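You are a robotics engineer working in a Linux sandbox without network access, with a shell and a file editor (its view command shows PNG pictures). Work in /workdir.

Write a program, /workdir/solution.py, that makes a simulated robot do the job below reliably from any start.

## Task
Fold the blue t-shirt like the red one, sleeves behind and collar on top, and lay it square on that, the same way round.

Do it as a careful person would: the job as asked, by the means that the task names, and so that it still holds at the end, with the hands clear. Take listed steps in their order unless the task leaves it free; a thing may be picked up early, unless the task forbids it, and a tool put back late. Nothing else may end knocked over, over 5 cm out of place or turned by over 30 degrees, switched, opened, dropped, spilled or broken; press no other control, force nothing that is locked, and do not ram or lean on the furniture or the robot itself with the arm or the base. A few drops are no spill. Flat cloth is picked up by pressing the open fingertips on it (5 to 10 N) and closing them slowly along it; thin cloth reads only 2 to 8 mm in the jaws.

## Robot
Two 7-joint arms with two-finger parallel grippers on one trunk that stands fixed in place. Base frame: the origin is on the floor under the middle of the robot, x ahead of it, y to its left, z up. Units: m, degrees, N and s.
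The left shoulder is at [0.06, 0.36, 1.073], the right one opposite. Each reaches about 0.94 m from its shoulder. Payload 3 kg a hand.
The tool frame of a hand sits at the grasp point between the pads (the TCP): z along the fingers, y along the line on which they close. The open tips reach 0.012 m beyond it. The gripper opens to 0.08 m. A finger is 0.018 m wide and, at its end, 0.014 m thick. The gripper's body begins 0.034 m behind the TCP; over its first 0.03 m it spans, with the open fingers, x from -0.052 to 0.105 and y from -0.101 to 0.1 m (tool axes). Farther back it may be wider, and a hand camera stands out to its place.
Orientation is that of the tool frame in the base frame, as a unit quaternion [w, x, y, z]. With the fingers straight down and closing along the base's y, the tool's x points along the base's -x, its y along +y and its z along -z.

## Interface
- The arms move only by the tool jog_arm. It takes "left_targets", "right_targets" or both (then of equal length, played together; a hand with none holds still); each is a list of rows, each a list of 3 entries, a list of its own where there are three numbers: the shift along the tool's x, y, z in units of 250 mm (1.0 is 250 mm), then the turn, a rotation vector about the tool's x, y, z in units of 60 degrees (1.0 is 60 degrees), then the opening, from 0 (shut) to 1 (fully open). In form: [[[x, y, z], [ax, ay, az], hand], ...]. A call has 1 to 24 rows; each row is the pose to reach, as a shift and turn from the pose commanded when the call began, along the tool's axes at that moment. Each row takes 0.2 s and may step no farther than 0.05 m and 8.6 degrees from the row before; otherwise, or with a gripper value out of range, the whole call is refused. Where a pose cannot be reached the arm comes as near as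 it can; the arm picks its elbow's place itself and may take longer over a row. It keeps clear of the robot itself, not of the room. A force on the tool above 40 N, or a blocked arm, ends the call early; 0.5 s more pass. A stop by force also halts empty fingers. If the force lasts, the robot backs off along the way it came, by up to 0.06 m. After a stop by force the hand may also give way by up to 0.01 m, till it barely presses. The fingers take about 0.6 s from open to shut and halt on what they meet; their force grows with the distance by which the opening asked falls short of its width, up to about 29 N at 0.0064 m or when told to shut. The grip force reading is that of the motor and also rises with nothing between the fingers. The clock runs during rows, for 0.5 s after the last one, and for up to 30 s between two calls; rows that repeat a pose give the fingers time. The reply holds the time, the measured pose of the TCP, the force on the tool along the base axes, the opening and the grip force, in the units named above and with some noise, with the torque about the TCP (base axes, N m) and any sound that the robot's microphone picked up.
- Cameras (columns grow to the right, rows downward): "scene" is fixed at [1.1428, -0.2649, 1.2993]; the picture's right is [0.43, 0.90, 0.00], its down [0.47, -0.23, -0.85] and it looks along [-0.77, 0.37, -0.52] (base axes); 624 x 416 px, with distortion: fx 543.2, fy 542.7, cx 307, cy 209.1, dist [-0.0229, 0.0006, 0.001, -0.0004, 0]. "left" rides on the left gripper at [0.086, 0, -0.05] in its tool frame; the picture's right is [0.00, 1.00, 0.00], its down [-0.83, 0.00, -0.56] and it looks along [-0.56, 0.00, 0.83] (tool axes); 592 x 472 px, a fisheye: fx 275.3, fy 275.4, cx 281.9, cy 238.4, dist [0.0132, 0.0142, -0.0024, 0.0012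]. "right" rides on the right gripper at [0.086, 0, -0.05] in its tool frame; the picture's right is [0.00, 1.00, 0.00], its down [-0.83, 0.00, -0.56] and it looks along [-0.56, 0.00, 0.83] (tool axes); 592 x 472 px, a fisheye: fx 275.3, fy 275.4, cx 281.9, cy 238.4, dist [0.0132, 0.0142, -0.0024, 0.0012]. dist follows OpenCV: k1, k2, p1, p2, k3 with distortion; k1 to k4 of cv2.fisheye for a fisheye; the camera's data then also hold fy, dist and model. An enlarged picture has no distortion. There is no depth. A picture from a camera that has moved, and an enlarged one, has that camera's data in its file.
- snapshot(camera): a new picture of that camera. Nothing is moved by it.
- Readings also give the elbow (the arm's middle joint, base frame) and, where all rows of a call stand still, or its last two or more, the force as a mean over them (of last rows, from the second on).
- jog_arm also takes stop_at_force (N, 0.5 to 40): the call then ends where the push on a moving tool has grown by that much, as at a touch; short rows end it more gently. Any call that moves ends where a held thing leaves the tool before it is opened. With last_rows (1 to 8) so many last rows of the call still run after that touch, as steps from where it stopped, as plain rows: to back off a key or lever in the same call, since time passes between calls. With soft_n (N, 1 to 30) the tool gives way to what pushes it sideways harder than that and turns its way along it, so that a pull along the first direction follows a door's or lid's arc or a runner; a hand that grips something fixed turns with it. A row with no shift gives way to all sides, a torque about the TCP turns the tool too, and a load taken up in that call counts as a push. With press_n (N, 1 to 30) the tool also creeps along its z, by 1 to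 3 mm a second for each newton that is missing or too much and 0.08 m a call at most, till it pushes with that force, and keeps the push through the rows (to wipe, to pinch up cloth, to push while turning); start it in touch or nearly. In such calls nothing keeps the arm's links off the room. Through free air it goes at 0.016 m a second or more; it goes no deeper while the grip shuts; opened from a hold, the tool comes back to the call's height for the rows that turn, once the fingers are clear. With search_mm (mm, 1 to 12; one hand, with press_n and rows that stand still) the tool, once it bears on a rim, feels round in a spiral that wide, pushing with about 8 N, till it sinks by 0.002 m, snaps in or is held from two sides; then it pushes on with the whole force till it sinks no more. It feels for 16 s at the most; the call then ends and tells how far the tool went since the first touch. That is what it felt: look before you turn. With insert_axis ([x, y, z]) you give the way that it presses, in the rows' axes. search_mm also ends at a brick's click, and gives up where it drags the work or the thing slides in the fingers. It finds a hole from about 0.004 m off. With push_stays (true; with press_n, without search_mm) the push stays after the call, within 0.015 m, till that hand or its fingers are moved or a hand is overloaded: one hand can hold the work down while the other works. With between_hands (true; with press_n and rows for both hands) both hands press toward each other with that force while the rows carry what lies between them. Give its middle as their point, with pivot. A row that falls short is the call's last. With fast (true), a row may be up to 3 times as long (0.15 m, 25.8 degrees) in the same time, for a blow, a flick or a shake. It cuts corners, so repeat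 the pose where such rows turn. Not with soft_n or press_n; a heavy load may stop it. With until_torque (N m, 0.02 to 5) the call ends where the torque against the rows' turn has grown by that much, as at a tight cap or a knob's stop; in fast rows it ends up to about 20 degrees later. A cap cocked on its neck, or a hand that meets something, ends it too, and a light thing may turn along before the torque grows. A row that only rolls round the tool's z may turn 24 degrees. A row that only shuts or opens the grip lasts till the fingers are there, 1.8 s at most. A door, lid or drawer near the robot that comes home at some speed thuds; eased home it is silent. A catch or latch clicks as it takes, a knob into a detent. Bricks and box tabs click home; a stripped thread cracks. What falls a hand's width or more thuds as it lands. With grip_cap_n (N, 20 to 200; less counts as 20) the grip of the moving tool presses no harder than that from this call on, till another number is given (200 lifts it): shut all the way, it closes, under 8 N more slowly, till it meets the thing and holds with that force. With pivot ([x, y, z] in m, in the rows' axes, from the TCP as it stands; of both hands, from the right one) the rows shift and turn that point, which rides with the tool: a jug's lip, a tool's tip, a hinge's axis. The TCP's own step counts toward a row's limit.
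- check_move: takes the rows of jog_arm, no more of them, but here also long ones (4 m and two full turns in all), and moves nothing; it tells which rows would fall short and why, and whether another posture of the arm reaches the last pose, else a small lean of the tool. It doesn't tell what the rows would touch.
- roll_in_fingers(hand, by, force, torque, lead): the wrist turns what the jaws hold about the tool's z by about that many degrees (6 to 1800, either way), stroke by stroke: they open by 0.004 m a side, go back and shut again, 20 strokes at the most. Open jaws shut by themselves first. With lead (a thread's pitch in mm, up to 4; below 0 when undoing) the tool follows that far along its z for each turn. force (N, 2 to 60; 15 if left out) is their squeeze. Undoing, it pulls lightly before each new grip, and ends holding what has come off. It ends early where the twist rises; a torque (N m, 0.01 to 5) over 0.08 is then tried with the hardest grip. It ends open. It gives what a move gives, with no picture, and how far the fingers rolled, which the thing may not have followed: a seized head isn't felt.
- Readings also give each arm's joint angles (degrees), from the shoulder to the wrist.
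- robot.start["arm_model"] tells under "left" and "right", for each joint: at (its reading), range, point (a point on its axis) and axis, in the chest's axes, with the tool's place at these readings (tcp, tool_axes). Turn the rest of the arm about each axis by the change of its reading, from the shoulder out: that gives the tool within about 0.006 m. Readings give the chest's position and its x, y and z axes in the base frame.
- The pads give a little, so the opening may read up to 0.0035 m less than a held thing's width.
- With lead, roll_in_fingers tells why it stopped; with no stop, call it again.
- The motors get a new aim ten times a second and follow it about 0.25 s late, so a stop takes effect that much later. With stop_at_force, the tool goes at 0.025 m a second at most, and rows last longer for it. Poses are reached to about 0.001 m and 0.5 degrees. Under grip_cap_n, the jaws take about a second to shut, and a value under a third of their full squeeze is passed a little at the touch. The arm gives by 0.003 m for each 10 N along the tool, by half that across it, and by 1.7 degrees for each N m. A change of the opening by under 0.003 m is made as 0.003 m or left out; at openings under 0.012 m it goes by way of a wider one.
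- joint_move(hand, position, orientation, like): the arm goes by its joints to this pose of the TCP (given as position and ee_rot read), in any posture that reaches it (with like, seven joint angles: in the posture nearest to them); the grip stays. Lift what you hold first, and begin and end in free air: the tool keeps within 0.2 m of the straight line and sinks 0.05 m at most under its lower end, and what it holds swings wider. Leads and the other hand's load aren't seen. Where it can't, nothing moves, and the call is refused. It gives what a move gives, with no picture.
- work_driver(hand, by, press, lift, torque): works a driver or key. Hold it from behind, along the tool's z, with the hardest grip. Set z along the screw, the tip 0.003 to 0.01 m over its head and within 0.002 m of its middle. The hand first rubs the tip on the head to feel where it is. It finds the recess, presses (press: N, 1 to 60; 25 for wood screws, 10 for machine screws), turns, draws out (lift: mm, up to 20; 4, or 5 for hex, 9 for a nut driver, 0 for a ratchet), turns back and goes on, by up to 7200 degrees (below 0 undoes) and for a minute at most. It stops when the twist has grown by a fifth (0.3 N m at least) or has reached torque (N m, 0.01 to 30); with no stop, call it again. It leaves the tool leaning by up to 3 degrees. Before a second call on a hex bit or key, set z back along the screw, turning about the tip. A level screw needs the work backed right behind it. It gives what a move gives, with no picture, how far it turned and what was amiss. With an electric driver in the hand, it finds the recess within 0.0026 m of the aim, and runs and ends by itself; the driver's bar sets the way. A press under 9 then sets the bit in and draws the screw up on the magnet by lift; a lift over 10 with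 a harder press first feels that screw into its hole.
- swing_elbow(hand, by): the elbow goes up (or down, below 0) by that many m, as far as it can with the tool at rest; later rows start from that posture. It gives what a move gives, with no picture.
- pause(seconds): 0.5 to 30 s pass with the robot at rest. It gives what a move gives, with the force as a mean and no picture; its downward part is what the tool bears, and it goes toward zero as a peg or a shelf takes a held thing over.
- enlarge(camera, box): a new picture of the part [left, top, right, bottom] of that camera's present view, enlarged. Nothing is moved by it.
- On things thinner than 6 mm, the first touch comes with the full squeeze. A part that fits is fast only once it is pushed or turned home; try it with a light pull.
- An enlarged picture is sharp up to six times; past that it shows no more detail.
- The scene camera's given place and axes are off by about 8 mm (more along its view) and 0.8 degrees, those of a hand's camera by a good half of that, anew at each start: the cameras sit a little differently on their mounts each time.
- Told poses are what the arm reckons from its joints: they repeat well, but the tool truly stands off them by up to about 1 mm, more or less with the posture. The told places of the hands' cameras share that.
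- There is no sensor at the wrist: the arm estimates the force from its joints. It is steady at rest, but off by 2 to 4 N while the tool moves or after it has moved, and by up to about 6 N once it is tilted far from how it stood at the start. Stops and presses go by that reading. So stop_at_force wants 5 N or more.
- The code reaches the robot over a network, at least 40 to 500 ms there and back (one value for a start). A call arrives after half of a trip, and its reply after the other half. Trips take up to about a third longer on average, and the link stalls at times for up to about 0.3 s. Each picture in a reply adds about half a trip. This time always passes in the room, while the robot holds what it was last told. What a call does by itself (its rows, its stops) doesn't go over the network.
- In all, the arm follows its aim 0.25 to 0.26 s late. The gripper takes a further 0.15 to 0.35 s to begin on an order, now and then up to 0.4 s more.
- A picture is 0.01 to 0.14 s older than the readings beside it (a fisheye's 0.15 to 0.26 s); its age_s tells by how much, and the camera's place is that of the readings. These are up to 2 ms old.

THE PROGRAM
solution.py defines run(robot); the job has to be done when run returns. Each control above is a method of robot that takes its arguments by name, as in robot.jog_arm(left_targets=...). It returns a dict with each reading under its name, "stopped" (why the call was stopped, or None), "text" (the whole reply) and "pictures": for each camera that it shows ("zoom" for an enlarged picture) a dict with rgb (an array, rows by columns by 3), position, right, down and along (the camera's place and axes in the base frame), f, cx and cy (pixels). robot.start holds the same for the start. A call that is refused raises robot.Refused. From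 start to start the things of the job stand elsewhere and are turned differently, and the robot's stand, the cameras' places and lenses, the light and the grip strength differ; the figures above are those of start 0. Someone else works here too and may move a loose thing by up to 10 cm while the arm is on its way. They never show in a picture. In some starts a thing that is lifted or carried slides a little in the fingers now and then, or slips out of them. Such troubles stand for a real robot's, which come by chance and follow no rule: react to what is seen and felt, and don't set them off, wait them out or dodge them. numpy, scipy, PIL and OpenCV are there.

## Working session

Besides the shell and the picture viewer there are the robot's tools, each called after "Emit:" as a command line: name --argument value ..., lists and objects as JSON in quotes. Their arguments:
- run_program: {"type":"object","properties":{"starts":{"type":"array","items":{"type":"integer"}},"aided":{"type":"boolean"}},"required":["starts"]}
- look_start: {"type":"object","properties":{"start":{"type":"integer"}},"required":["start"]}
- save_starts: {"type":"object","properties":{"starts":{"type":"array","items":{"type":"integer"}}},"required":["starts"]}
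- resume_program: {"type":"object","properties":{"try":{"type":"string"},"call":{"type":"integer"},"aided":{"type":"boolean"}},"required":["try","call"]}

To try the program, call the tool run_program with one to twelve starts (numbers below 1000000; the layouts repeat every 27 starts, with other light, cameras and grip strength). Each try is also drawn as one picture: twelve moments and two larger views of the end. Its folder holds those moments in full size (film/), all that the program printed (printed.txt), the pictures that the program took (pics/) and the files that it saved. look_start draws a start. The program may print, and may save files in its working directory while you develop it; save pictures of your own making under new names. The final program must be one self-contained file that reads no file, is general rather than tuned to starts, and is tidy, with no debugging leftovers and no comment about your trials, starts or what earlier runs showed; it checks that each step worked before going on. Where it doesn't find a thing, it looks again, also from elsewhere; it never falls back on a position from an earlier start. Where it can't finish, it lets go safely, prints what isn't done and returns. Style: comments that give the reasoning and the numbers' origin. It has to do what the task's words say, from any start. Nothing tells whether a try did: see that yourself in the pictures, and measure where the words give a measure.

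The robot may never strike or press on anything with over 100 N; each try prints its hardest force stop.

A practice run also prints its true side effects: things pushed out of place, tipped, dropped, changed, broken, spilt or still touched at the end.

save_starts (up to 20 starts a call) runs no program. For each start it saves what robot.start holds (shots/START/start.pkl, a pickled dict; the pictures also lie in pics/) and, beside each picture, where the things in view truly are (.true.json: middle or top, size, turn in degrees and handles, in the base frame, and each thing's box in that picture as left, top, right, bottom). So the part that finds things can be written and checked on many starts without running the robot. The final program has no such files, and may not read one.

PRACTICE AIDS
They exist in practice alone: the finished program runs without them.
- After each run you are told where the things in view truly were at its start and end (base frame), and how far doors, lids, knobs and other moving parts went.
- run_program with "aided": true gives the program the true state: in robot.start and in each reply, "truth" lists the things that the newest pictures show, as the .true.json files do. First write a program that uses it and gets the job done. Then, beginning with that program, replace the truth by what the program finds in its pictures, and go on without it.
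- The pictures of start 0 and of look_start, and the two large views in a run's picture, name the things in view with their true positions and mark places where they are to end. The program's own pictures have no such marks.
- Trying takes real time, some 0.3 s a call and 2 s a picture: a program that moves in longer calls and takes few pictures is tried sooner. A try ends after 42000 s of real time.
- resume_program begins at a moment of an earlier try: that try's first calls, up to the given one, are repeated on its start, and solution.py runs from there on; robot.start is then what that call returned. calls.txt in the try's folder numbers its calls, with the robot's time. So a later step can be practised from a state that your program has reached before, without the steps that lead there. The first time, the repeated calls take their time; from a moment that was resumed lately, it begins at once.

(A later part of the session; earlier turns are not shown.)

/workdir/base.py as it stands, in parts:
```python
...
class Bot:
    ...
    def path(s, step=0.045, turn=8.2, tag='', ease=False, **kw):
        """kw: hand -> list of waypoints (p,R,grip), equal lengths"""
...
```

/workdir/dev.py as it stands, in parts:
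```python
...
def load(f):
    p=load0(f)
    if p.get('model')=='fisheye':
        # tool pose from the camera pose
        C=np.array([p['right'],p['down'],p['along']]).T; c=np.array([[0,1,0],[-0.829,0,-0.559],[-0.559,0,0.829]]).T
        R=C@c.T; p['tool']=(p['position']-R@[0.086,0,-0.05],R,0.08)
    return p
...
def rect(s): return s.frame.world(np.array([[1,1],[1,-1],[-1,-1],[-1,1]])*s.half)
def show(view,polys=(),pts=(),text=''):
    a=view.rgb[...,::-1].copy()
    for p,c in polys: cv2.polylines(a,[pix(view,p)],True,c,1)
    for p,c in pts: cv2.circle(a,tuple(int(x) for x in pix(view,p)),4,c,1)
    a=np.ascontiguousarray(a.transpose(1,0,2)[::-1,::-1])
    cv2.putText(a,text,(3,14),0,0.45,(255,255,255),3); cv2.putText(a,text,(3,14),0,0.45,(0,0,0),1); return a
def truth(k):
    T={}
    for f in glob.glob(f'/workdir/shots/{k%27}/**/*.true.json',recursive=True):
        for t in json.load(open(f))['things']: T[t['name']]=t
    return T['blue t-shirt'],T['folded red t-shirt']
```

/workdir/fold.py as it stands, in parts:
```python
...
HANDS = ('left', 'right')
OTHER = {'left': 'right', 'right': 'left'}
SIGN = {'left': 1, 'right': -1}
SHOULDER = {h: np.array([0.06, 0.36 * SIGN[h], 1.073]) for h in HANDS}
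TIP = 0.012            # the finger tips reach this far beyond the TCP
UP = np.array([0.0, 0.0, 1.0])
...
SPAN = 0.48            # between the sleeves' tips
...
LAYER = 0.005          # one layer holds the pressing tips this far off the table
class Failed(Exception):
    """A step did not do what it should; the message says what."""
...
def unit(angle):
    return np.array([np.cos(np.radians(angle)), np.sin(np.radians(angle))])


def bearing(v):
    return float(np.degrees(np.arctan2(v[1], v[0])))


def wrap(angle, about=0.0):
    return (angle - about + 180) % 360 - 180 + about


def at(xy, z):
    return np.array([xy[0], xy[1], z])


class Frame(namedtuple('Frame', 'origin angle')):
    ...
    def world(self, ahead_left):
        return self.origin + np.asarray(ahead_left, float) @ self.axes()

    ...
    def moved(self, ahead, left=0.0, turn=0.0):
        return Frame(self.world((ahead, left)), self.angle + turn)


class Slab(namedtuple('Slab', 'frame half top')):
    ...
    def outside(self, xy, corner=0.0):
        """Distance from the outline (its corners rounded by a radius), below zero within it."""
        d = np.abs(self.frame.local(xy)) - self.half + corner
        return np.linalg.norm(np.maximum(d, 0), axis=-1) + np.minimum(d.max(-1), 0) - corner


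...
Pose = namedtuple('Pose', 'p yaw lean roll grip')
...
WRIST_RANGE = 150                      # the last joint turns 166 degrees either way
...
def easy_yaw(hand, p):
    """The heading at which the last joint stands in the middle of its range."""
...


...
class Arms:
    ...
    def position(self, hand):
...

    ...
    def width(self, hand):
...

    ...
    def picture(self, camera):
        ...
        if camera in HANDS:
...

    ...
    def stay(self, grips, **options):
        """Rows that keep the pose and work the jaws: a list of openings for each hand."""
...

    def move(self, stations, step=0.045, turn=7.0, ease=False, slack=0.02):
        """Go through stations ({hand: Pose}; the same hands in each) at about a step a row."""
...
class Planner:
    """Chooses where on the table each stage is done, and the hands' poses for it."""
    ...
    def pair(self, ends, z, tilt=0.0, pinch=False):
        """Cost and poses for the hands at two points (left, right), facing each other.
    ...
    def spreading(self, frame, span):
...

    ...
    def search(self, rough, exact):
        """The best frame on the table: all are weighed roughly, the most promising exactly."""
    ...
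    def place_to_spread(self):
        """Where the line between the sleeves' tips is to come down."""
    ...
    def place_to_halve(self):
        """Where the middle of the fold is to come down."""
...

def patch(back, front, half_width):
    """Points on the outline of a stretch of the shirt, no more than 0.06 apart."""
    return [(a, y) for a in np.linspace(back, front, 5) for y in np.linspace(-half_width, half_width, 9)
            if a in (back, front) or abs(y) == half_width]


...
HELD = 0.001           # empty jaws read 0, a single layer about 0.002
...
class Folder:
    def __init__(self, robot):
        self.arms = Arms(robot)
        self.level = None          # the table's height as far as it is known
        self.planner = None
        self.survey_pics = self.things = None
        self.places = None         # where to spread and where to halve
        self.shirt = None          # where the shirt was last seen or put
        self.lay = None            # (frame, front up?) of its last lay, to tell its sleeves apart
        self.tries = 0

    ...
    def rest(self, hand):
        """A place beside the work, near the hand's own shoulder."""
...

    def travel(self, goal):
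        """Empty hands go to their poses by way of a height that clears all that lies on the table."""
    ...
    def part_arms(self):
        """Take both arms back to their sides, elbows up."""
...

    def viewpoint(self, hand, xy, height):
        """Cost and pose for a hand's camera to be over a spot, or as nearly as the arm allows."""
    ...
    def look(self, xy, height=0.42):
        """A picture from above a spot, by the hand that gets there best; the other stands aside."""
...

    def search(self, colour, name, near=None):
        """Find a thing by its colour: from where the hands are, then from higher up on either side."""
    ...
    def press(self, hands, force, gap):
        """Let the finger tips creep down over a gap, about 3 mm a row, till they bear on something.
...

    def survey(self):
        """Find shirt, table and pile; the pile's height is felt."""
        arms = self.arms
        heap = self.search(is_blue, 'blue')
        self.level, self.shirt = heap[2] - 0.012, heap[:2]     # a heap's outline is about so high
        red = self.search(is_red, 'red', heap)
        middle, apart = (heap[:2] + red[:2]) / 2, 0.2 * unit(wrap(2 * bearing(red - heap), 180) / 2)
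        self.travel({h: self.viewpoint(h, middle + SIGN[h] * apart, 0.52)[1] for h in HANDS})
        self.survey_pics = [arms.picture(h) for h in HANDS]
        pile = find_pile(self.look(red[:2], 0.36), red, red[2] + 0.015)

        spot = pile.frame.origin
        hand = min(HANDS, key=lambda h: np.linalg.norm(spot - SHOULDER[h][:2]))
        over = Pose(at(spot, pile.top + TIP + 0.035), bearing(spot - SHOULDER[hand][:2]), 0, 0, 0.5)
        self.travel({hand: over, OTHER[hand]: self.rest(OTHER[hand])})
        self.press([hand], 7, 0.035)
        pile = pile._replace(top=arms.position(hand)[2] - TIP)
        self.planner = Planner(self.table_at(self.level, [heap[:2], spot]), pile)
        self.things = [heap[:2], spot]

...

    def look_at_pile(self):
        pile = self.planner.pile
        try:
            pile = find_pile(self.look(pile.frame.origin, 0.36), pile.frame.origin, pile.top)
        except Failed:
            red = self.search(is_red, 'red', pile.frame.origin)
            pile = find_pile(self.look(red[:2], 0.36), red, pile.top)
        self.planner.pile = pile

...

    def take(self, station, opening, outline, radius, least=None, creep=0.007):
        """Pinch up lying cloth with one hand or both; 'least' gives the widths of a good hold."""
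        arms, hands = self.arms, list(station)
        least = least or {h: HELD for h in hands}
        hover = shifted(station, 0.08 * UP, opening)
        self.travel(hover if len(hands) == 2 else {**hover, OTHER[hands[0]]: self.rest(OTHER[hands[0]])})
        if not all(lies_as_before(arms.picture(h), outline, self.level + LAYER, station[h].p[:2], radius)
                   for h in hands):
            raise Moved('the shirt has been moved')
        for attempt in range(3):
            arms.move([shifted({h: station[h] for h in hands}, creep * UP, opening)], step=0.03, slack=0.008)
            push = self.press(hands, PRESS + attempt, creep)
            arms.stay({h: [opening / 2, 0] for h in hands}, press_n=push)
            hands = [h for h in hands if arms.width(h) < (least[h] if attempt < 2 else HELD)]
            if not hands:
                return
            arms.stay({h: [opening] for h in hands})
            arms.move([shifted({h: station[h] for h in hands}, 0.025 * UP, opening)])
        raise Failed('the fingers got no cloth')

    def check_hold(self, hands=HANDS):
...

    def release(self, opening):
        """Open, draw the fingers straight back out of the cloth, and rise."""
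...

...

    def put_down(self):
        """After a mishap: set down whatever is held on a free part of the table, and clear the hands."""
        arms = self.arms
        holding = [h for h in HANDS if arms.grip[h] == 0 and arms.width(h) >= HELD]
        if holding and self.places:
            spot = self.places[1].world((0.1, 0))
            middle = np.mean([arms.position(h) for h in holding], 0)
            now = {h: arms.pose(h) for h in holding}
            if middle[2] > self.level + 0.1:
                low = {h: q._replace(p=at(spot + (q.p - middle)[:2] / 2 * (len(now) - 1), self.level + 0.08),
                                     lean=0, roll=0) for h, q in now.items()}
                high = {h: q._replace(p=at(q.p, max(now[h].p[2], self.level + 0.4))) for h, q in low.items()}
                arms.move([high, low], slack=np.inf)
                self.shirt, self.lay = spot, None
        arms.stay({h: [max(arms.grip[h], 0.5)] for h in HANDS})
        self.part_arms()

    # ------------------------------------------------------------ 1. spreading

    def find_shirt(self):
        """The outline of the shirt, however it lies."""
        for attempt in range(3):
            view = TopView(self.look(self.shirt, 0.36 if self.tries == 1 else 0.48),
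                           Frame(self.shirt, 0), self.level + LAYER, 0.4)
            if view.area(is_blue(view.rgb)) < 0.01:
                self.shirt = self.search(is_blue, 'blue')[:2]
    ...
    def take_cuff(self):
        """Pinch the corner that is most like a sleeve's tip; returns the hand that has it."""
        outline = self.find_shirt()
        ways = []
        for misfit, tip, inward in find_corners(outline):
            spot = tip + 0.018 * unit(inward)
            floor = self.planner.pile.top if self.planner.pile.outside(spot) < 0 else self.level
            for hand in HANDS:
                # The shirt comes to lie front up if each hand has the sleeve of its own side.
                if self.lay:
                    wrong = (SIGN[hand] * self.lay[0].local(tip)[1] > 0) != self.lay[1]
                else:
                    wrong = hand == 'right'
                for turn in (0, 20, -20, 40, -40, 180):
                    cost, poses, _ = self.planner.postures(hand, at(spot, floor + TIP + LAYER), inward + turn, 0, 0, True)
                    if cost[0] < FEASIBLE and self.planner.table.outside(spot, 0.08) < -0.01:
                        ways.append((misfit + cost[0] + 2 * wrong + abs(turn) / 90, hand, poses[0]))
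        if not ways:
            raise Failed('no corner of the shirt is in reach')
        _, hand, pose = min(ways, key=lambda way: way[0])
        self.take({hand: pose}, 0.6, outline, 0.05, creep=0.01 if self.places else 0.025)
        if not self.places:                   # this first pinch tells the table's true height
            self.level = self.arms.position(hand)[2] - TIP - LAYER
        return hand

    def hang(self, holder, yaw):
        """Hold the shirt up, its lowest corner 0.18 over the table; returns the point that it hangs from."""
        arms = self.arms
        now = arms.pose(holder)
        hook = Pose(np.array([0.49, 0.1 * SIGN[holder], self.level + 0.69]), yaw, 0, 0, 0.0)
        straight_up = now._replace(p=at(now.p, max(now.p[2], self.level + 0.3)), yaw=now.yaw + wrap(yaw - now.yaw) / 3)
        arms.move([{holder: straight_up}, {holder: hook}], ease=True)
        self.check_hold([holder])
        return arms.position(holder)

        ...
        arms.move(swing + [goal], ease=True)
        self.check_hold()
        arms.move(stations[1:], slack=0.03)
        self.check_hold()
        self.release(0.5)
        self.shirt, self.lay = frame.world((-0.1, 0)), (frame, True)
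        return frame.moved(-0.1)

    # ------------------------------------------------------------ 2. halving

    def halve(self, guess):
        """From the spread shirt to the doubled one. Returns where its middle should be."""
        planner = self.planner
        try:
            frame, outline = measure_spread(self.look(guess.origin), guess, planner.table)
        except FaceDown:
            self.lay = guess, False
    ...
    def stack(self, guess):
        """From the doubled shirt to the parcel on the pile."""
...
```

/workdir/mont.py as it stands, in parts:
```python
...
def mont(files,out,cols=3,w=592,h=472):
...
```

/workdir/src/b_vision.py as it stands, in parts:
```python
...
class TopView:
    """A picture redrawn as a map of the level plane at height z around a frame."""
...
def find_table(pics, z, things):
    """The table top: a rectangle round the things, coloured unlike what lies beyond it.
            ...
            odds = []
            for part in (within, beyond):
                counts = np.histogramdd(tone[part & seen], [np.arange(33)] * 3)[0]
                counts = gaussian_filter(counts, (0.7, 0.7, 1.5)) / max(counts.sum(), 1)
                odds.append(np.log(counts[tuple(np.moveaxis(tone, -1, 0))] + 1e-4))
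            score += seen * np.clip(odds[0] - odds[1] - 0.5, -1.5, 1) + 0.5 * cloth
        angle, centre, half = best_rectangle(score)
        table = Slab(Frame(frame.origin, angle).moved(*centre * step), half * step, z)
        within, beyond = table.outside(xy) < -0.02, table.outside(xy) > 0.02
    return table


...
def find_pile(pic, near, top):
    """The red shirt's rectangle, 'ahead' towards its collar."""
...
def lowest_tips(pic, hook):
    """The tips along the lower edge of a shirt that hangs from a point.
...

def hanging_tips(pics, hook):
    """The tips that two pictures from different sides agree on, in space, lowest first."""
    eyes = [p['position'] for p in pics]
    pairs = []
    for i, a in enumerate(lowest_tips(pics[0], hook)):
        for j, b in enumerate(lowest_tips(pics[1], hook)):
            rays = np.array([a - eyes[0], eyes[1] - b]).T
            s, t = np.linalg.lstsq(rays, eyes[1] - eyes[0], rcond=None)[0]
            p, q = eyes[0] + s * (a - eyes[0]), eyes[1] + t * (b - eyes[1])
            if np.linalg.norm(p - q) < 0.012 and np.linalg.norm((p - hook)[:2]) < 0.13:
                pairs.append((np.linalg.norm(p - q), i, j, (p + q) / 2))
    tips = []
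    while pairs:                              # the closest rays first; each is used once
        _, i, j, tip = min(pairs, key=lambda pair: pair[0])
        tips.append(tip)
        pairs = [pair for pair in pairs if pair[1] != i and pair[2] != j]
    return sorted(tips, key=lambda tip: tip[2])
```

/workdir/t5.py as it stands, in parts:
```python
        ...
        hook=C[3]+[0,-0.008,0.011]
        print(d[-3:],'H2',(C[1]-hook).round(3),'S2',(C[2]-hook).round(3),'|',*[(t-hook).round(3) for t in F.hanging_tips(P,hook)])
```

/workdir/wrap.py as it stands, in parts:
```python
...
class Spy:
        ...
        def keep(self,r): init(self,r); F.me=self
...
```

```bash
cd /workdir && python3 - <<'E'
p='src/b_vision.py'; s=open(p).read()
old=s[s.index("def hanging_tips(pics, hook):"):]
new='''def crossing(rays, hook):
    """The point nearest to lines of sight (eye, point); one line alone gives its point nearest the plumb line."""
    terms = [0.05 * np.eye(3)[:2]]
    values = [0.05 * hook[:2]]
    for eye, point in rays:
        d = (point - eye) / np.linalg.norm(point - eye)
        terms.append(np.eye(3) - np.outer(d, d))
        values.append(terms[-1] @ eye)
    return np.linalg.lstsq(np.vstack(terms), np.concatenate(values), rcond=None)[0]


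def hanging_tips(pics, hook):
    """The lowest tip of the hanging shirt and, if it hangs by a sleeve, the other sleeve's tip (or None).

    From a sleeve's tip it is 0.51 to the far corner of the hem, which hangs lowest, and 0.48 to the other sleeve's.
    """
    lowest, sleeve = [], []
    for pic in pics:
        tips = sorted(lowest_tips(pic, hook), key=lambda tip: tip[2])
        lowest += [(pic['position'], tip) for tip in tips[:1]]
        sleeve += [(pic['position'], tip) for tip in tips[1:2] if abs(np.linalg.norm(tip - hook) - SPAN) < 0.03]
    if not lowest:
        raise Failed('the hanging shirt does not show')
    return crossing(lowest, hook), crossing(sleeve, hook) if sleeve else None
'''
s=s.replace(old,new); open(p,'w').write(s)

p='src/e_steps.py'; s=open(p).read()
old=s[s.index("    def survey(self):"):s.index("    def look_at_pile(self):")]
new='''    def feel(self, spot, height):
        """The true height of a surface whose height is known to about 0.02."""
        hand = min(HANDS, key=lambda h: np.linalg.norm(spot - SHOULDER[h][:2]))
        over = Pose(at(spot, height + TIP + 0.03), bearing(spot - SHOULDER[hand][:2]), 0, 0, 0.5)
        self.travel({hand: over, OTHER[hand]: self.rest(OTHER[hand])})
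        self.press([hand], 6, 0.03)
        return self.arms.position(hand)[2] - TIP

    def survey(self):
        """Find shirt, table and pile, feel their heights and share out the table."""
        arms = self.arms
        heap = self.search(is_blue, 'blue')
        self.level, self.shirt = heap[2] - 0.012, heap[:2]     # a heap's outline is about so high
        red = self.search(is_red, 'red', heap)
        things = np.array([heap[:2], red[:2]])
        apart = 0.2 * unit(wrap(2 * bearing(red - heap), 180) / 2)
        self.travel({h: self.viewpoint(h, things.mean(0) + SIGN[h] * apart, 0.52)[1] for h in HANDS})
        pics = [arms.picture(h) for h in HANDS]
        self.level = self.feel(bare_spot(find_table(pics, self.level, things), things), self.level)
        table = find_table(pics, self.level, things)

        pile = find_pile(self.look(red[:2], 0.36), red, red[2] + 0.015)
        self.planner = Planner(table, pile._replace(top=self.feel(pile.frame.origin, pile.top)))
        self.places = self.planner.place_to_spread()[1], self.planner.place_to_halve()[1]

'''
s=s.replace(old,new)
s=s.replace("        self.survey_pics = self.things = None\n","")
s=s.replace("def take(self, station, opening, outline, radius, least=None, creep=0.007):","def take(self, station, opening, outline, radius, least=None):")
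s=s.replace("creep * UP, opening","0.007 * UP, opening").replace("PRESS + attempt, creep)","PRESS + attempt, 0.007)")
s=s.replace("spot = tip + 0.018 * unit(inward)","spot = tip + 0.0135 * unit(inward)      # no deeper: other folds may lie over the sleeve")
s=s.replace("""        self.take({hand: pose}, 0.6, outline, 0.05, creep=0.01 if self.places else 0.025)
        if not self.places:                   # this first pinch tells the table's true height
            self.level = self.arms.position(hand)[2] - TIP - LAYER
""","""        self.take({hand: pose}, 0.6, outline, 0.05)
""")
old=s[s.index("    def hang(self, holder, yaw):"):s.index("    # ------------------------------------------------------------ 2. halving")]
new='''    def hang(self, holder):
        """Hold the shirt up, its lowest corner 0.18 over the table; returns the point that it hangs from."""
        arms = self.arms
        now = arms.pose(holder)
        hook = Pose(np.array([0.49, 0.1 * SIGN[holder], self.level + 0.69]), -57 * SIGN[holder], 0, 0, 0.0)
        straight_up = now._replace(p=at(now.p, max(now.p[2], self.level + 0.3)),
                                   yaw=now.yaw + wrap(hook.yaw - now.yaw) / 3)
        arms.move([{holder: straight_up}, {holder: hook}], ease=True)
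        self.check_hold([holder])
        return arms.position(holder)

    def side_pose(self, tip, heading, distance):
        """A level hand, its camera below, that points at a tip from some distance."""
        return Pose(tip - at(distance * unit(heading), 0), heading, 88, 0, 1.0)

    def look_at_tips(self, taker, hook):
        pics = []
        for heading in (78, 96, 114):
            pose = self.side_pose(hook - 0.48 * UP, -SIGN[taker] * heading, 0.31)
            self.arms.move([{taker: pose}], step=0.07, turn=16, slack=0.06)
            pics.append(self.arms.picture(taker))
        return hanging_tips(pics, hook)

    def turn_holder(self, holder, by):
        """Turn the hanging shirt, which follows to within 5 degrees; returns how far the wrist allowed."""
        now = self.arms.pose(holder)
        twist = wrap(now.yaw - easy_yaw(holder, now.p))
        by = np.clip(wrap(twist + by), 10 - WRIST_RANGE, WRIST_RANGE - 10) - twist
        self.arms.move([{holder: now._replace(yaw=now.yaw + by)}], ease=True)
        return by

    def take_hanging_tip(self, holder, hook):
        """The free hand takes the other sleeve's tip, or else the lowest; returns whether it has the sleeve."""
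        arms, taker, s = self.arms, OTHER[holder], SIGN[holder]
        turns = [40, -85, -45]                # the gap between sleeve and hem shows from few sides only
        misses = 0
        while misses < 3:
            lowest, sleeve = self.look_at_tips(taker, hook)
            print('lowest', (lowest - hook).round(3), 'sleeve', sleeve is not None and (sleeve - hook).round(3))
            if sleeve is None and turns and np.linalg.norm(lowest - hook) > SPAN:
                self.turn_holder(holder, s * turns.pop(0))
                continue
            tip = lowest
            if sleeve is not None:
                # Turned towards the taker, the sleeve is met before the hem.
                by = self.turn_holder(holder, -50 * s - bearing(sleeve - hook))
                tip = hook + Rotation.from_euler('z', by, degrees=True).apply(sleeve - hook)
            before, on = (self.side_pose(tip + 0.02 * UP, 100 * s, d) for d in (0.12, -0.004))
            arms.move([{taker: before}])
            arms.move([{taker: on}], step=0.03, slack=0.01)
            arms.stay({taker: [0]})
            if arms.width(taker) >= HELD:
                return sleeve is not None
            misses += 1
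            arms.stay({taker: [1]})
            arms.move([{taker: before}])
        raise Failed('no tip of the hanging shirt was caught')

    def swing_level(self, goal, span):
        """The taut, upright line between the hands swings level about its middle."""
        start = {h: self.arms.pose(h) for h in HANDS}
        swing = []
        for f in (0.25, 0.5, 0.75):
            places = {h: (1 - f) * start[h].p + f * goal[h].p for h in HANDS}
            half = places['left'] - places['right']
            half *= (span - 0.015) / 2 / np.linalg.norm(half)
            swing.append({h: Pose(sum(places.values()) / 2 + SIGN[h] * half, a.yaw + f * wrap(b.yaw - a.yaw),
                                  a.lean + f * (b.lean - a.lean), a.roll + f * (b.roll - a.roll), 0.0)
                          for h, a, b in ((h, start[h], goal[h]) for h in HANDS)})
        self.arms.move(swing + [goal], ease=True)
        self.check_hold()

    def spread(self):
        """From a heap to the shirt lying front up. Returns where its middle should be."""
        arms = self.arms
        self.tries += 1
        holder = self.take_cuff()
        for hand_overs in range(4):
            by_sleeves = self.take_hanging_tip(holder, self.hang(holder))
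            # The shirt's weight keeps it taut between the hands, so their distance is the span to keep.
            span = np.linalg.norm(arms.position('left') - arms.position('right')) - 0.012
            if by_sleeves or hand_overs == 3:
                break
            # Hung by its lowest tip in turn, the shirt soon hangs by a sleeve.
            ends = np.array([[0.48, span / 2 - 0.02], [0.48, 0.02 - span / 2]])
            self.swing_level(self.planner.pair(ends, self.level + 0.6)[1], span)
            arms.stay({holder: [1]})
            arms.move([{holder: self.rest(holder)}], step=0.07, turn=16)
            holder = OTHER[holder]
        frame = self.places[0]
        stations = self.planner.spreading(frame, span)[1]
        self.swing_level(stations[0], span)
        arms.move(stations[1:], slack=0.03)
        self.check_hold()
        self.release(0.5)
        self.shirt, self.lay = frame.world((-0.1, 0)), (frame, True)
        return frame.moved(-0.1)

'''
s=s.replace(old,new)
old=s[s.index("    def put_down(self):"):s.index("    # ------------------------------------------------------------ 1. spreading")]
new='''    def put_down(self):
        """After a mishap: set down whatever is held on a free part of the table, and clear the hands."""
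        arms = self.arms
        now = {h: arms.pose(h) for h in HANDS if arms.grip[h] == 0 and arms.width(h) >= HELD}
        if now and max(q.p[2] for q in now.values()) > self.level + 0.12:
            self.shirt, self.lay = self.places[0].world((-0.04, 0)), None
            if len(now) == 2:
                across = 0.4 * np.linalg.norm(now['left'].p - now['right'].p) * unit(self.places[0].angle + 90)
                ends = self.shirt + np.array([across, -across]) * max(1, 0.09 / np.linalg.norm(across))
                stations = [self.planner.pair(ends, self.level + z)[1] for z in (0.4, 0.06)]
            else:
                (hand,) = now
                aside = 0.1 * SIGN[hand] * unit(self.places[0].angle + 90)
                self.travel({OTHER[hand]: self.rest(OTHER[hand])})
                stations = [{hand: Pose(p, easy_yaw(hand, p), 0, 0, 0.0)} for p in
                            (at(self.shirt - aside, self.level + 0.48), at(self.shirt + aside, self.level + 0.05))]
            for station in stations:
                arms.move([station], ease=True, slack=np.inf)
        arms.stay({h: [max(arms.grip[h], 0.5)] for h in HANDS})
        self.part_arms()

'''
s=s.replace(old,new)
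open(p,'w').write(s)

p='src/b_vision.py'; s=open(p).read()
s=s.replace("""        within, beyond = table.outside(xy) < -0.02, table.outside(xy) > 0.02
    return table
""","""        within, beyond = table.outside(xy) < -0.02, table.outside(xy) > 0.02
    return table._replace(half=table.half - 0.006)             # its rim shows too
""")
open(p,'w').write(s)
p='src/d_plan.py'; s=open(p).read()
s=s.replace('''def patch(back, front, half_width):''','''def bare_spot(table, things):
    """A place on the table, in easy reach, well clear of its edges and of the things."""
    grid = np.stack(np.meshgrid(*[np.arange(-h, h, 0.02) for h in table.half]), -1).reshape(-1, 2)
    xy = table.frame.world(grid)
    room = np.min([-table.outside(xy, 0.08)] + [np.linalg.norm(xy - t, axis=1) - 0.15 for t in things], 0)
    reach = np.min([np.linalg.norm(xy - SHOULDER[h][:2], axis=1) for h in HANDS], 0)
    return xy[np.argmax(np.minimum(room, 0.1) - np.maximum(np.abs(reach - 0.55) - 0.17, 0) - 0.01 * reach)]


def patch(back, front, half_width):''')
open(p,'w').write(s)
E
python3 - <<'E'
from dev import *
S=pickle.load(open('tmp/scenes.pkl','rb'))
for k,(T,pl) in S.items():
    b,r=truth(k); th=np.array([b['centre'][:2],r['centre'][:2]]); q=F.bare_spot(T,th)
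    print(k%27,q.round(2),T.outside(q).round(2),np.linalg.norm(th-q,axis=1).round(2),end=' | ')
E
python3 -m pyflakes fold.py; sed -i 's/\*\[(t-hook).round(3) for t in F.hanging_tips(P,hook)\]/*[t is not None and (t-hook).round(3) for t in F.hanging_tips(P,hook)]/' t5.py; python3 t5.py runs/017_start*
```

```text
1 [0.51 0.45] -0.1 [0.49 0.25] | 2 [0.74 0.23] -0.1 [0.34 0.25] | 3 [ 0.73 -0.28] -0.1 [0.25 0.52] | 4 [0.71 0.21] -0.17 [0.26 0.26] | 5 [ 0.66 -0.28] -0.18 [0.25 0.27] | 6 [0.62 0.33] -0.1 [0.47 0.25] | 7 [ 0.67 -0.18] -0.1 [0.27 0.6 ] | 8 [0.76 0.31] -0.1 [0.32 0.26] | 9 [0.55 0.42] -0.1 [0.49 0.26] | 10 [0.72 0.39] -0.1 [0.4  0.25] | 11 [0.73 0.31] -0.1 [0.36 0.26] | 12 [0.61 0.34] -0.1 [0.43 0.26] | 13 [0.55 0.49] -0.1 [0.48 0.26] | 14 [0.54 0.4 ] -0.1 [0.5  0.26] | 15 [ 0.69 -0.3 ] -0.14 [0.25 0.29] | 16 [0.75 0.19] -0.11 [0.3  0.26] | 17 [0.7  0.38] -0.11 [0.32 0.25] | 18 [0.74 0.26] -0.12 [0.34 0.26] | 19 [ 0.57 -0.63] -0.1 [0.25 0.49] | 20 [0.75 0.32] -0.16 [0.26 0.25] | 21 [0.73 0.23] -0.1 [0.35 0.25] | 22 [0.62 0.47] -0.1 [0.48 0.26] | 23 [0.55 0.41] -0.1 [0.5  0.25] | 24 [0.63 0.47] -0.1 [0.46 0.27] | 25 [0.6  0.53] -0.1 [0.46 0.26] | 26 [0.54 0.41] -0.1 [0.49 0.26] | t28 H2 [-0.021 -0.008 -0.507] S2 [ 0.051 -0.047 -0.465] | [-0.018  0.007 -0.508] [ 0.053 -0.063 -0.473]
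t28 H2 [-0.007 -0.015 -0.507] S2 [ 0.075  0.    -0.465] | [-0.009 -0.003 -0.508] [ 0.082 -0.005 -0.474]
t28 H2 [ 0.014 -0.007 -0.508] S2 [ 0.042  0.073 -0.467] | [ 0.017 -0.001 -0.511] [ 0.069  0.02  -0.479]
t28 H2 [-0.016 -0.007 -0.508] S2 [ 0.064 -0.028 -0.467] | [-0.016  0.001 -0.509] [ 0.067 -0.045 -0.477]
t29 H2 [ 0.027 -0.029 -0.503] S2 [ 0.058 -0.031 -0.474] | [ 0.026 -0.028 -0.505] [ 0.059 -0.023 -0.488]
t29 H2 [ 0.044  0.    -0.504] S2 [ 0.071  0.017 -0.475] | [ 0.043  0.015 -0.507] [ 0.069  0.019 -0.488]
t29 H2 [-0.009 -0.034 -0.505] S2 [ 0.004 -0.063 -0.477] | [-0.011 -0.03  -0.508] False
t29 H2 [ 0.032  0.03  -0.507] S2 [ 0.047  0.055 -0.48 ] | [ 0.026  0.026 -0.508] False
t43 H2 [ 0.054 -0.054 -0.33 ] S2 [ 0.013  0.054 -0.399] | [ 0.019  0.049 -0.4  ] False
t43 H2 [ 0.083  0.003 -0.33 ] S2 [-0.025  0.047 -0.399] | [-0.017  0.045 -0.399] False
t43 H2 [ 0.005 -0.069 -0.334] S2 [ 0.035  0.042 -0.401] | [ 0.037  0.042 -0.399] False
t43 H2 [ 0.052  0.052 -0.345] S2 [-0.047  0.03  -0.403] | [-0.048  0.048 -0.399] False
t45 H2 [-0.006 -0.013 -0.505] S2 [ 0.044 -0.05  -0.467] | [ 0.005  0.013 -0.508] [ 0.06  -0.023 -0.476]
t45 H2 [ 0.008 -0.011 -0.505] S2 [ 0.07  -0.001 -0.467] | [ 0.012  0.015 -0.509] [ 0.068 -0.027 -0.479]
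t45 H2 [-0.015  0.    -0.505] S2 [-0.01  -0.061 -0.467] | [-0.01  -0.001 -0.507] False
t45 H2 [ 0.019  0.004 -0.506] S2 [ 0.051  0.051 -0.468] | [ 0.025  0.013 -0.508] [ 0.077  0.021 -0.479]
python3.13: No module named pyflakes
```

Emit:
run_program --starts '[55,56,57,58,60,62,63,64,66,68,74,79]' --aided true

```text
start 55: the program ran to its end; ended at 140 s after 70 calls; force stops 0; side effects: none; picture: runs/018_start55/film.png
truly, at the start (base frame, m): blue t-shirt middle [0.62, -0.026, 0.752], its own corners (two of the hem, then the upper outer ends) [[0.602, -0.079, 0.733], [0.619, -0.019, 0.732], [0.687, -0.046, 0.731], [0.507, 0.022, 0.732]], the middle of its top edge [0.627, 0.031, 0.732], 22% lying open; folded red t-shirt middle [0.416, 0.213, 0.761], turned -52.0 degrees; folded white t-shirt middle [0.425, 0.214, 0.74], turned -53.0 degrees
truly, at the end (base frame, m): blue t-shirt middle [0.654, -0.023, 0.742], its own corners (two of the hem, then the upper outer ends) [[0.459, 0.122, 0.735], [0.541, -0.189, 0.721], [0.862, -0.204, 0.743], [0.549, 0.157, 0.731]], the middle of its top edge [0.75, 0.008, 0.732], 56% lying open

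start 56: the program ran to its end; ended at 162 s after 82 calls; force stops 0; side effects: none; picture: runs/018_start56/film.png
truly, at the start (base frame, m): blue t-shirt middle [0.701, -0.114, 0.752], its own corners (two of the hem, then the upper outer ends) [[0.672, -0.162, 0.733], [0.701, -0.107, 0.732], [0.763, -0.147, 0.731], [0.6, -0.044, 0.732]], the middle of its top edge [0.719, -0.06, 0.732], 22% lying open; folded red t-shirt middle [0.499, 0.156, 0.761], turned -53.0 degrees; folded white t-shirt middle [0.508, 0.156, 0.74], turned -54.0 degrees
truly, at the end (base frame, m): blue t-shirt middle [0.487, 0.149, 0.784], its own corners (two of the hem, then the upper outer ends) [[0.555, 0.21, 0.773], [0.575, 0.187, 0.773], [0.485, 0.18, 0.777], [0.541, 0.128, 0.783]], the middle of its top edge [0.574, 0.224, 0.774], 28% lying open; folded red t-shirt middle [0.499, 0.156, 0.761], turned -53.0 degrees; folded white t-shirt middle [0.508, 0.156, 0.74], turned -54.0 degrees

start 57: the program ran to its end; ended at 166 s after 78 calls; force stops 0; side effects: none; picture: runs/018_start57/film.png
truly, at the start (base frame, m): blue t-shirt middle [0.634, -0.046, 0.752], its own corners (two of the hem, then the upper outer ends) [[0.633, -0.102, 0.733], [0.631, -0.04, 0.732], [0.704, -0.044, 0.731], [0.512, -0.035, 0.732]], the middle of its top edge [0.623, 0.011, 0.732], 22% lying open; folded red t-shirt middle [0.5, 0.188, 0.761], turned -58.0 degrees; folded white t-shirt middle [0.507, 0.189, 0.74], turned -59.0 degrees
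truly, at the end (base frame, m): blue t-shirt middle [0.487, 0.193, 0.785], its own corners (two of the hem, then the upper outer ends) [[0.559, 0.266, 0.773], [0.589, 0.216, 0.773], [0.493, 0.218, 0.773], [0.534, 0.171, 0.784]], the middle of its top edge [0.581, 0.251, 0.78], 27% lying open; folded red t-shirt middle [0.498, 0.189, 0.761], turned -59.0 degrees; folded white t-shirt middle [0.505, 0.19, 0.74], turned -60.0 degrees

start 58: the program ran to its end; ended at 231 s after 107 calls; force stops 0; side effects: none; picture: runs/018_start58/film.png
truly, at the start (base frame, m): blue t-shirt middle [0.556, 0.009, 0.752], its own corners (two of the hem, then the upper outer ends) [[0.535, -0.042, 0.733], [0.555, 0.016, 0.732], [0.622, -0.014, 0.731], [0.445, 0.063, 0.732]], the middle of its top edge [0.565, 0.066, 0.732], 22% lying open; folded red t-shirt middle [0.47, 0.283, 0.761], turned -15.0 degrees; folded white t-shirt middle [0.473, 0.286, 0.74], turned -16.0 degrees
truly, at the end (base frame, m): blue t-shirt middle [0.459, 0.27, 0.786], its own corners (two of the hem, then the upper outer ends) [[0.471, 0.349, 0.774], [0.491, 0.322, 0.786], [0.45, 0.292, 0.773], [0.496, 0.302, 0.791]], the middle of its top edge [0.487, 0.387, 0.773], 28% lying open; folded red t-shirt middle [0.47, 0.283, 0.761], turned -15.0 degrees; folded white t-shirt middle [0.473, 0.286, 0.74], turned -16.0 degrees

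start 60: the program ran to its end; ended at 150 s after 77 calls; force stops 0; side effects: none; picture: runs/018_start60/film.png
truly, at the start (base frame, m): blue t-shirt middle [0.699, -0.142, 0.752], its own corners (two of the hem, then the upper outer ends) [[0.68, -0.194, 0.733], [0.697, -0.135, 0.732], [0.766, -0.161, 0.731], [0.585, -0.093, 0.731]], the middle of its top edge [0.705, -0.084, 0.732], 22% lying open; folded red t-shirt middle [0.498, 0.1, 0.761], turned -65.0 degrees; folded white t-shirt middle [0.501, 0.103, 0.74], turned -67.0 degrees
truly, at the end (base frame, m): blue t-shirt middle [0.49, 0.103, 0.787], its own corners (two of the hem, then the upper outer ends) [[0.567, 0.166, 0.773], [0.55, 0.139, 0.773], [0.496, 0.116, 0.773], [0.529, 0.104, 0.794]], the middle of its top edge [0.602, 0.142, 0.779], 27% lying open; folded red t-shirt middle [0.498, 0.1, 0.761], turned -65.0 degrees; folded white t-shirt middle [0.501, 0.103, 0.74], turned -67.0 degrees

start 62: the program ran to its end; ended at 167 s after 82 calls; force stops 0; side effects: none; picture: runs/018_start62/film.png
truly, at the start (base frame, m): blue t-shirt middle [0.661, 0.014, 0.752], its own corners (two of the hem, then the upper outer ends) [[0.662, -0.041, 0.733], [0.657, 0.021, 0.732], [0.73, 0.02, 0.731], [0.538, 0.02, 0.732]], the middle of its top edge [0.647, 0.071, 0.732], 22% lying open; folded red t-shirt middle [0.512, 0.266, 0.761], turned -65.0 degrees; folded white t-shirt middle [0.516, 0.269, 0.74], turned -66.0 degrees
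truly, at the end (base frame, m): blue t-shirt middle [0.5, 0.268, 0.784], its own corners (two of the hem, then the upper outer ends) [[0.572, 0.316, 0.773], [0.579, 0.289, 0.774], [0.52, 0.295, 0.774], [0.537, 0.248, 0.788]], the middle of its top edge [0.601, 0.322, 0.773], 28% lying open; folded red t-shirt middle [0.512, 0.268, 0.761], turned -64.0 degrees; folded white t-shirt middle [0.514, 0.272, 0.74], turned -67.0 degrees

start 63: the program ran to its end; ended at 162 s after 80 calls; force stops 0; side effects: none; picture: runs/018_start63/film.png
truly, at the start (base frame, m): blue t-shirt middle [0.592, -0.077, 0.752], its own corners (two of the hem, then the upper outer ends) [[0.56, -0.122, 0.733], [0.593, -0.07, 0.732], [0.651, -0.115, 0.731], [0.497, 0.001, 0.732]], the middle of its top edge [0.615, -0.024, 0.732], 22% lying open; folded red t-shirt middle [0.409, 0.202, 0.761], turned -34.0 degrees; folded white t-shirt middle [0.409, 0.213, 0.74], turned -35.0 degrees
truly, at the end (base frame, m): blue t-shirt middle [0.393, 0.215, 0.786], its own corners (two of the hem, then the upper outer ends) [[0.411, 0.291, 0.775], [0.426, 0.29, 0.781], [0.405, 0.24, 0.773], [0.438, 0.228, 0.786]], the middle of its top edge [0.464, 0.307, 0.765], 27% lying open

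start 64: the program ran to its end; ended at 153 s after 71 calls; force stops 0; side effects: none; picture: runs/018_start64/film.png
truly, at the start (base frame, m): blue t-shirt middle [0.634, -0.008, 0.752], its own corners (two of the hem, then the upper outer ends) [[0.609, -0.058, 0.733], [0.634, -0.001, 0.732], [0.698, -0.036, 0.731], [0.528, 0.054, 0.732]], the middle of its top edge [0.648, 0.048, 0.732], 22% lying open; folded red t-shirt middle [0.473, 0.329, 0.761], turned -49.0 degrees; folded white t-shirt middle [0.479, 0.331, 0.74], turned -50.0 degrees
truly, at the end (base frame, m): blue t-shirt middle [0.608, -0.002, 0.74], its own corners (two of the hem, then the upper outer ends) [[0.58, 0.199, 0.732], [0.804, -0.025, 0.734], [0.748, -0.165, 0.732], [0.506, 0.179, 0.736]], the middle of its top edge [0.641, -0.019, 0.739], 50% lying open; folded red t-shirt middle [0.473, 0.329, 0.761], turned -49.0 degrees; folded white t-shirt middle [0.479, 0.331, 0.74], turned -50.0 degrees

start 66: the program ran to its end; ended at 147 s after 78 calls; force stops 0; side effects: none; picture: runs/018_start66/film.png
truly, at the start (base frame, m): blue t-shirt middle [0.719, -0.076, 0.752], its own corners (two of the hem, then the upper outer ends) [[0.683, -0.119, 0.733], [0.72, -0.069, 0.732], [0.774, -0.119, 0.731], [0.63, 0.009, 0.732]], the middle of its top edge [0.745, -0.025, 0.732], 22% lying open; folded red t-shirt middle [0.563, 0.093, 0.761], turned -46.0 degrees; folded white t-shirt middle [0.568, 0.097, 0.74], turned -47.0 degrees
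truly, at the end (base frame, m): blue t-shirt middle [0.543, 0.081, 0.785], its own corners (two of the hem, then the upper outer ends) [[0.587, 0.16, 0.782], [0.6, 0.135, 0.784], [0.551, 0.103, 0.772], [0.598, 0.081, 0.79]], the middle of its top edge [0.631, 0.158, 0.773], 27% lying open; folded red t-shirt middle [0.56, 0.089, 0.761], turned -47.0 degrees; folded white t-shirt middle [0.566, 0.095, 0.74], turned -48.0 degrees

start 68: the program ran to its end; ended at 145 s after 81 calls; force stops 0; side effects: none; picture: runs/018_start68/film.png
truly, at the start (base frame, m): blue t-shirt middle [0.673, -0.081, 0.752], its own corners (two of the hem, then the upper outer ends) [[0.66, -0.135, 0.733], [0.67, -0.074, 0.732], [0.742, -0.093, 0.731], [0.554, -0.047, 0.732]], the middle of its top edge [0.672, -0.023, 0.732], 22% lying open; folded red t-shirt middle [0.442, 0.159, 0.761], turned -20.0 degrees; folded white t-shirt middle [0.446, 0.163, 0.74], turned -22.0 degrees
truly, at the end (base frame, m): blue t-shirt middle [0.43, 0.16, 0.786], its own corners (two of the hem, then the upper outer ends) [[0.429, 0.266, 0.773], [0.447, 0.239, 0.773], [0.429, 0.177, 0.773], [0.476, 0.181, 0.793]], the middle of its top edge [0.472, 0.265, 0.773], 27% lying open; folded red t-shirt middle [0.442, 0.159, 0.761], turned -20.0 degrees; folded white t-shirt middle [0.446, 0.163, 0.74], turned -22.0 degrees

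start 74: the program ran to its end; ended at 58 s after 32 calls; force stops 0; side effects: none; picture: runs/018_start74/film.png
truly, at the start (base frame, m): blue t-shirt middle [0.658, 0.077, 0.752], its own corners (two of the hem, then the upper outer ends) [[0.619, 0.037, 0.733], [0.66, 0.083, 0.732], [0.71, 0.03, 0.731], [0.577, 0.169, 0.732]], the middle of its top edge [0.689, 0.125, 0.732], 22% lying open; folded red t-shirt middle [0.516, 0.403, 0.761], turned -54.0 degrees; folded white t-shirt middle [0.525, 0.403, 0.74], turned -55.0 degrees
truly, at the end (base frame, m): blue t-shirt middle [0.629, 0.109, 0.75], its own corners (two of the hem, then the upper outer ends) [[0.566, 0.126, 0.731], [0.644, 0.102, 0.731], [0.701, 0.032, 0.731], [0.532, 0.202, 0.731]], the middle of its top edge [0.679, 0.139, 0.733], 24% lying open; folded red t-shirt middle [0.516, 0.403, 0.761], turned -54.0 degrees; folded white t-shirt middle [0.525, 0.403, 0.74], turned -55.0 degrees

start 79: the program ran to its end; ended at 115 s after 60 calls; force stops 0; side effects: none; picture: runs/018_start79/film.png
truly, at the start (base frame, m): blue t-shirt middle [0.713, 0.083, 0.752], its own corners (two of the hem, then the upper outer ends) [[0.692, 0.032, 0.733], [0.712, 0.091, 0.732], [0.779, 0.06, 0.731], [0.603, 0.138, 0.732]], the middle of its top edge [0.723, 0.14, 0.732], 22% lying open; folded red t-shirt middle [0.503, 0.29, 0.761], turned -58.0 degrees; folded white t-shirt middle [0.51, 0.291, 0.74], turned -59.0 degrees
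truly, at the end (base frame, m): blue t-shirt middle [0.687, -0.021, 0.722], its own corners (two of the hem, then the upper outer ends) [[0.489, 0.005, 0.62], [0.694, -0.208, 0.625], [0.913, -0.148, 0.735], [0.562, 0.198, 0.737]], the middle of its top edge [0.685, -0.032, 0.736], 53% lying open
```

```bash
cd /workdir; cat > sm.sh <<'E'
#!/bin/bash
for d in runs/$1_*; do echo "== ${d#runs/} $(grep '^[0-9]* \[' $d/log.txt | tail -1 | cut -d' ' -f1-3)"; grep -v "pics/" $d/log.txt | grep -v "^[0-9]* \[" | cut -c1-250; grep '!!' $d/log.txt | sed 's/ l\[.*w[0-9.]* e\[[^]]*\]//' | cut -c1-300; done
E
chmod +x sm.sh; ./sm.sh 018
cat > tv.py <<'E'
"""top views of the looks: python3 tv.py run stage"""
from dev import *
import sys
def views(run,stage,half=0.3,step=0.0015):
    ims=[]
    for d in sorted(glob.glob(f'runs/{run}_*')):
        if not os.path.exists(d+'/snaps.pkl'): continue
        L=pickle.load(open(d+'/snaps.pkl','rb')); st=pickle.load(open(d+'/state.pkl','rb')); P=st['planner']
        if stage=='spread': X=[x for x in L if x[1].startswith('halve>look>')]; fr=st['places'][0].moved(-0.1); z=0.733
        else:
            X=[x for x in L if x[1].startswith('stack>look>') or x[1].startswith('inspect')]
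            on=lambda x:[t for t in x[2]['truth'] if 'blue' in t['name']][0]['centre'][2]>0.765
            if stage=='half': X=[x for x in X if not on(x)]; fr=st['places'][1].moved(0.1); z=0.738
            else: X=[x for x in X if on(x)]; fr=P.pile.frame; z=0.788; half=0.17; step=0.00085
        for x in X:
            p=load(d+'/'+x[0]); p.pop('tool'); v=F.TopView(p,fr,z,half,step)
            t=[t for t in x[2]['truth'] if 'blue' in t['name']][0]
            ims.append(show(v,[(rect(P.pile._replace(half=np.array([0.1145,0.0945]))),(0,255,255))],[(np.array(c[:2]),(0,255,0)) for c in t['own_corners']+[t['neck']]],f"{d.split('start')[1]} top {t['top_z']} open {t['lies_open']}"))
    return ims
if __name__=='__main__':
    ims=sum([views(sys.argv[1],s) for s in sys.argv[2:]],[])
    n=4 if len(ims)<=12 else 6; w=400 if n==4 else 320
    mont.mont(ims,'tmp/a.jpg',n,w,w)
E
python3 tv.py 018 spread half
```

```text
== 018_start55 70 [1918] t=140.1
lowest [-0.009  0.054 -0.396] sleeve False
lowest [-0.03  -0.013 -0.502] sleeve [ 0.027  0.021 -0.472]
the spread shirt does not lie flat; trying again
== 018_start56 81 [2478] t=161.5
lowest [-0.007 -0.018 -0.498] sleeve [ 0.056 -0.031 -0.474]
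doubled: 0.230 long, fold 0.049 below the print, collar at [ 0.154 -0.004]
parcel: edges off by [-0.006  0.001 -0.004  0.005], size by [0.001 0.004], collar by 0.004, sticks out by 0.002, fills 0.93 of its rectangle
The blue shirt lies folded on the red one.
== 018_start57 77 [2746] t=165.9
lowest [ 0.001 -0.002 -0.508] sleeve [ 0.064 -0.045 -0.489]
doubled: 0.224 long, fold 0.045 below the print, collar at [ 0.148 -0.005]
parcel: edges off by [-0.006  0.006  0.     0.015], size by [0.006 0.009], collar by -0.005, sticks out by 0.004, fills 0.88 of its rectangle
The blue shirt lies folded on the red one.
== 018_start58 106 [3956] t=230.1
lowest [ 0.051 -0.083 -0.428] sleeve False
lowest [-0.023 -0.003 -0.485] sleeve False
lowest [ 0.027  0.143 -0.517] sleeve [ 0.047 -0.147 -0.43 ]
lowest [ 0.002 -0.012 -0.485] sleeve [-0.08   0.048 -0.468]
doubled: 0.230 long, fold 0.056 below the print, collar at [ 0.158 -0.005]
parcel: edges off by [-0.015  0.014 -0.001  0.01 ], size by [ 0.013 -0.004], collar by -0.002, sticks out by 0.008, fills 0.88 of its rectangle
The blue shirt lies folded on the red one.
== 018_start60 76 [2295] t=150.1
lowest [-0.019 -0.013 -0.496] sleeve [ 0.059 -0.039 -0.471]
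doubled: 0.230 long, fold 0.054 below the print, collar at [0.156 0.003]
parcel: edges off by [-0.018  0.012  0.005  0.012], size by [0.023 0.001], collar by -0.017, sticks out by 0.011, fills 0.89 of its rectangle
The blue shirt lies folded on the red one.
== 018_start62 81 [2856] t=166.6
lowest [-0.004 -0.001 -0.503] sleeve [ 0.074 -0.06  -0.488]
doubled: 0.225 long, fold 0.052 below the print, collar at [ 0.154 -0.002]
parcel: edges off by [0.001 0.01  0.002 0.01 ], size by [ 0. -0.], collar by 0.005, sticks out by 0.002, fills 0.94 of its rectangle
The blue shirt lies folded on the red one.
== 018_start63 80 [2629] t=162.1
lowest [-0.019 -0.014 -0.508] sleeve [ 0.06  -0.035 -0.49 ]
doubled: 0.236 long, fold 0.064 below the print, collar at [ 0.166 -0.003]
parcel: edges off by [0.008 0.032 0.014 0.02 ], size by [ 0.005 -0.012], collar by -0.014, sticks out by 0.006, fills 0.89 of its rectangle
the parcel is not neat; trying again
== 018_start64 71 [1836] t=153.1
lowest [-0.005 -0.009 -0.501] sleeve [ 0.048 -0.049 -0.475]
the collar does not show; trying again
== 018_start66 77 [2325] t=147.3
lowest [-0.003 -0.022 -0.512] sleeve [ 0.059 -0.019 -0.482]
doubled: 0.234 long, fold 0.055 below the print, collar at [ 0.159 -0.002]
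parcel: edges off by [-0.02   0.016 -0.011  0.009], size by [ 0.01  -0.007], collar by -0.008, sticks out by 0.004, fills 0.92 of its rectangle
The blue shirt lies folded on the red one.
== 018_start68 80 [2371] t=145.3
lowest [-0.022 -0.    -0.505] sleeve [ 0.055 -0.038 -0.48 ]
doubled: 0.225 long, fold 0.054 below the print, collar at [ 0.159 -0.   ]
parcel: edges off by [0.005 0.018 0.001 0.015], size by [-0.004 -0.003], collar by -0.007, sticks out by 0.004, fills 0.91 of its rectangle
The blue shirt lies folded on the red one.
== 018_start74 32 [515] t=58.1
the left hand fell short by 0.425 (stopped in row 9 (left hand): the held thing left the tool; the commanded pose is now the measured one); trying again
27 [499] t=51.5 spread>hang>move n21 !! stopped in row 9 (left hand): the held thing left the tool; the commanded pose is now the measured one
== 018_start79 60 [1936] t=115.1
lowest [ 0.034 -0.012 -0.378] sleeve False
lowest [ 0.054  0.041 -0.512] sleeve [-0.039  0.003 -0.496]
the front of the shirt does not show; trying again
```

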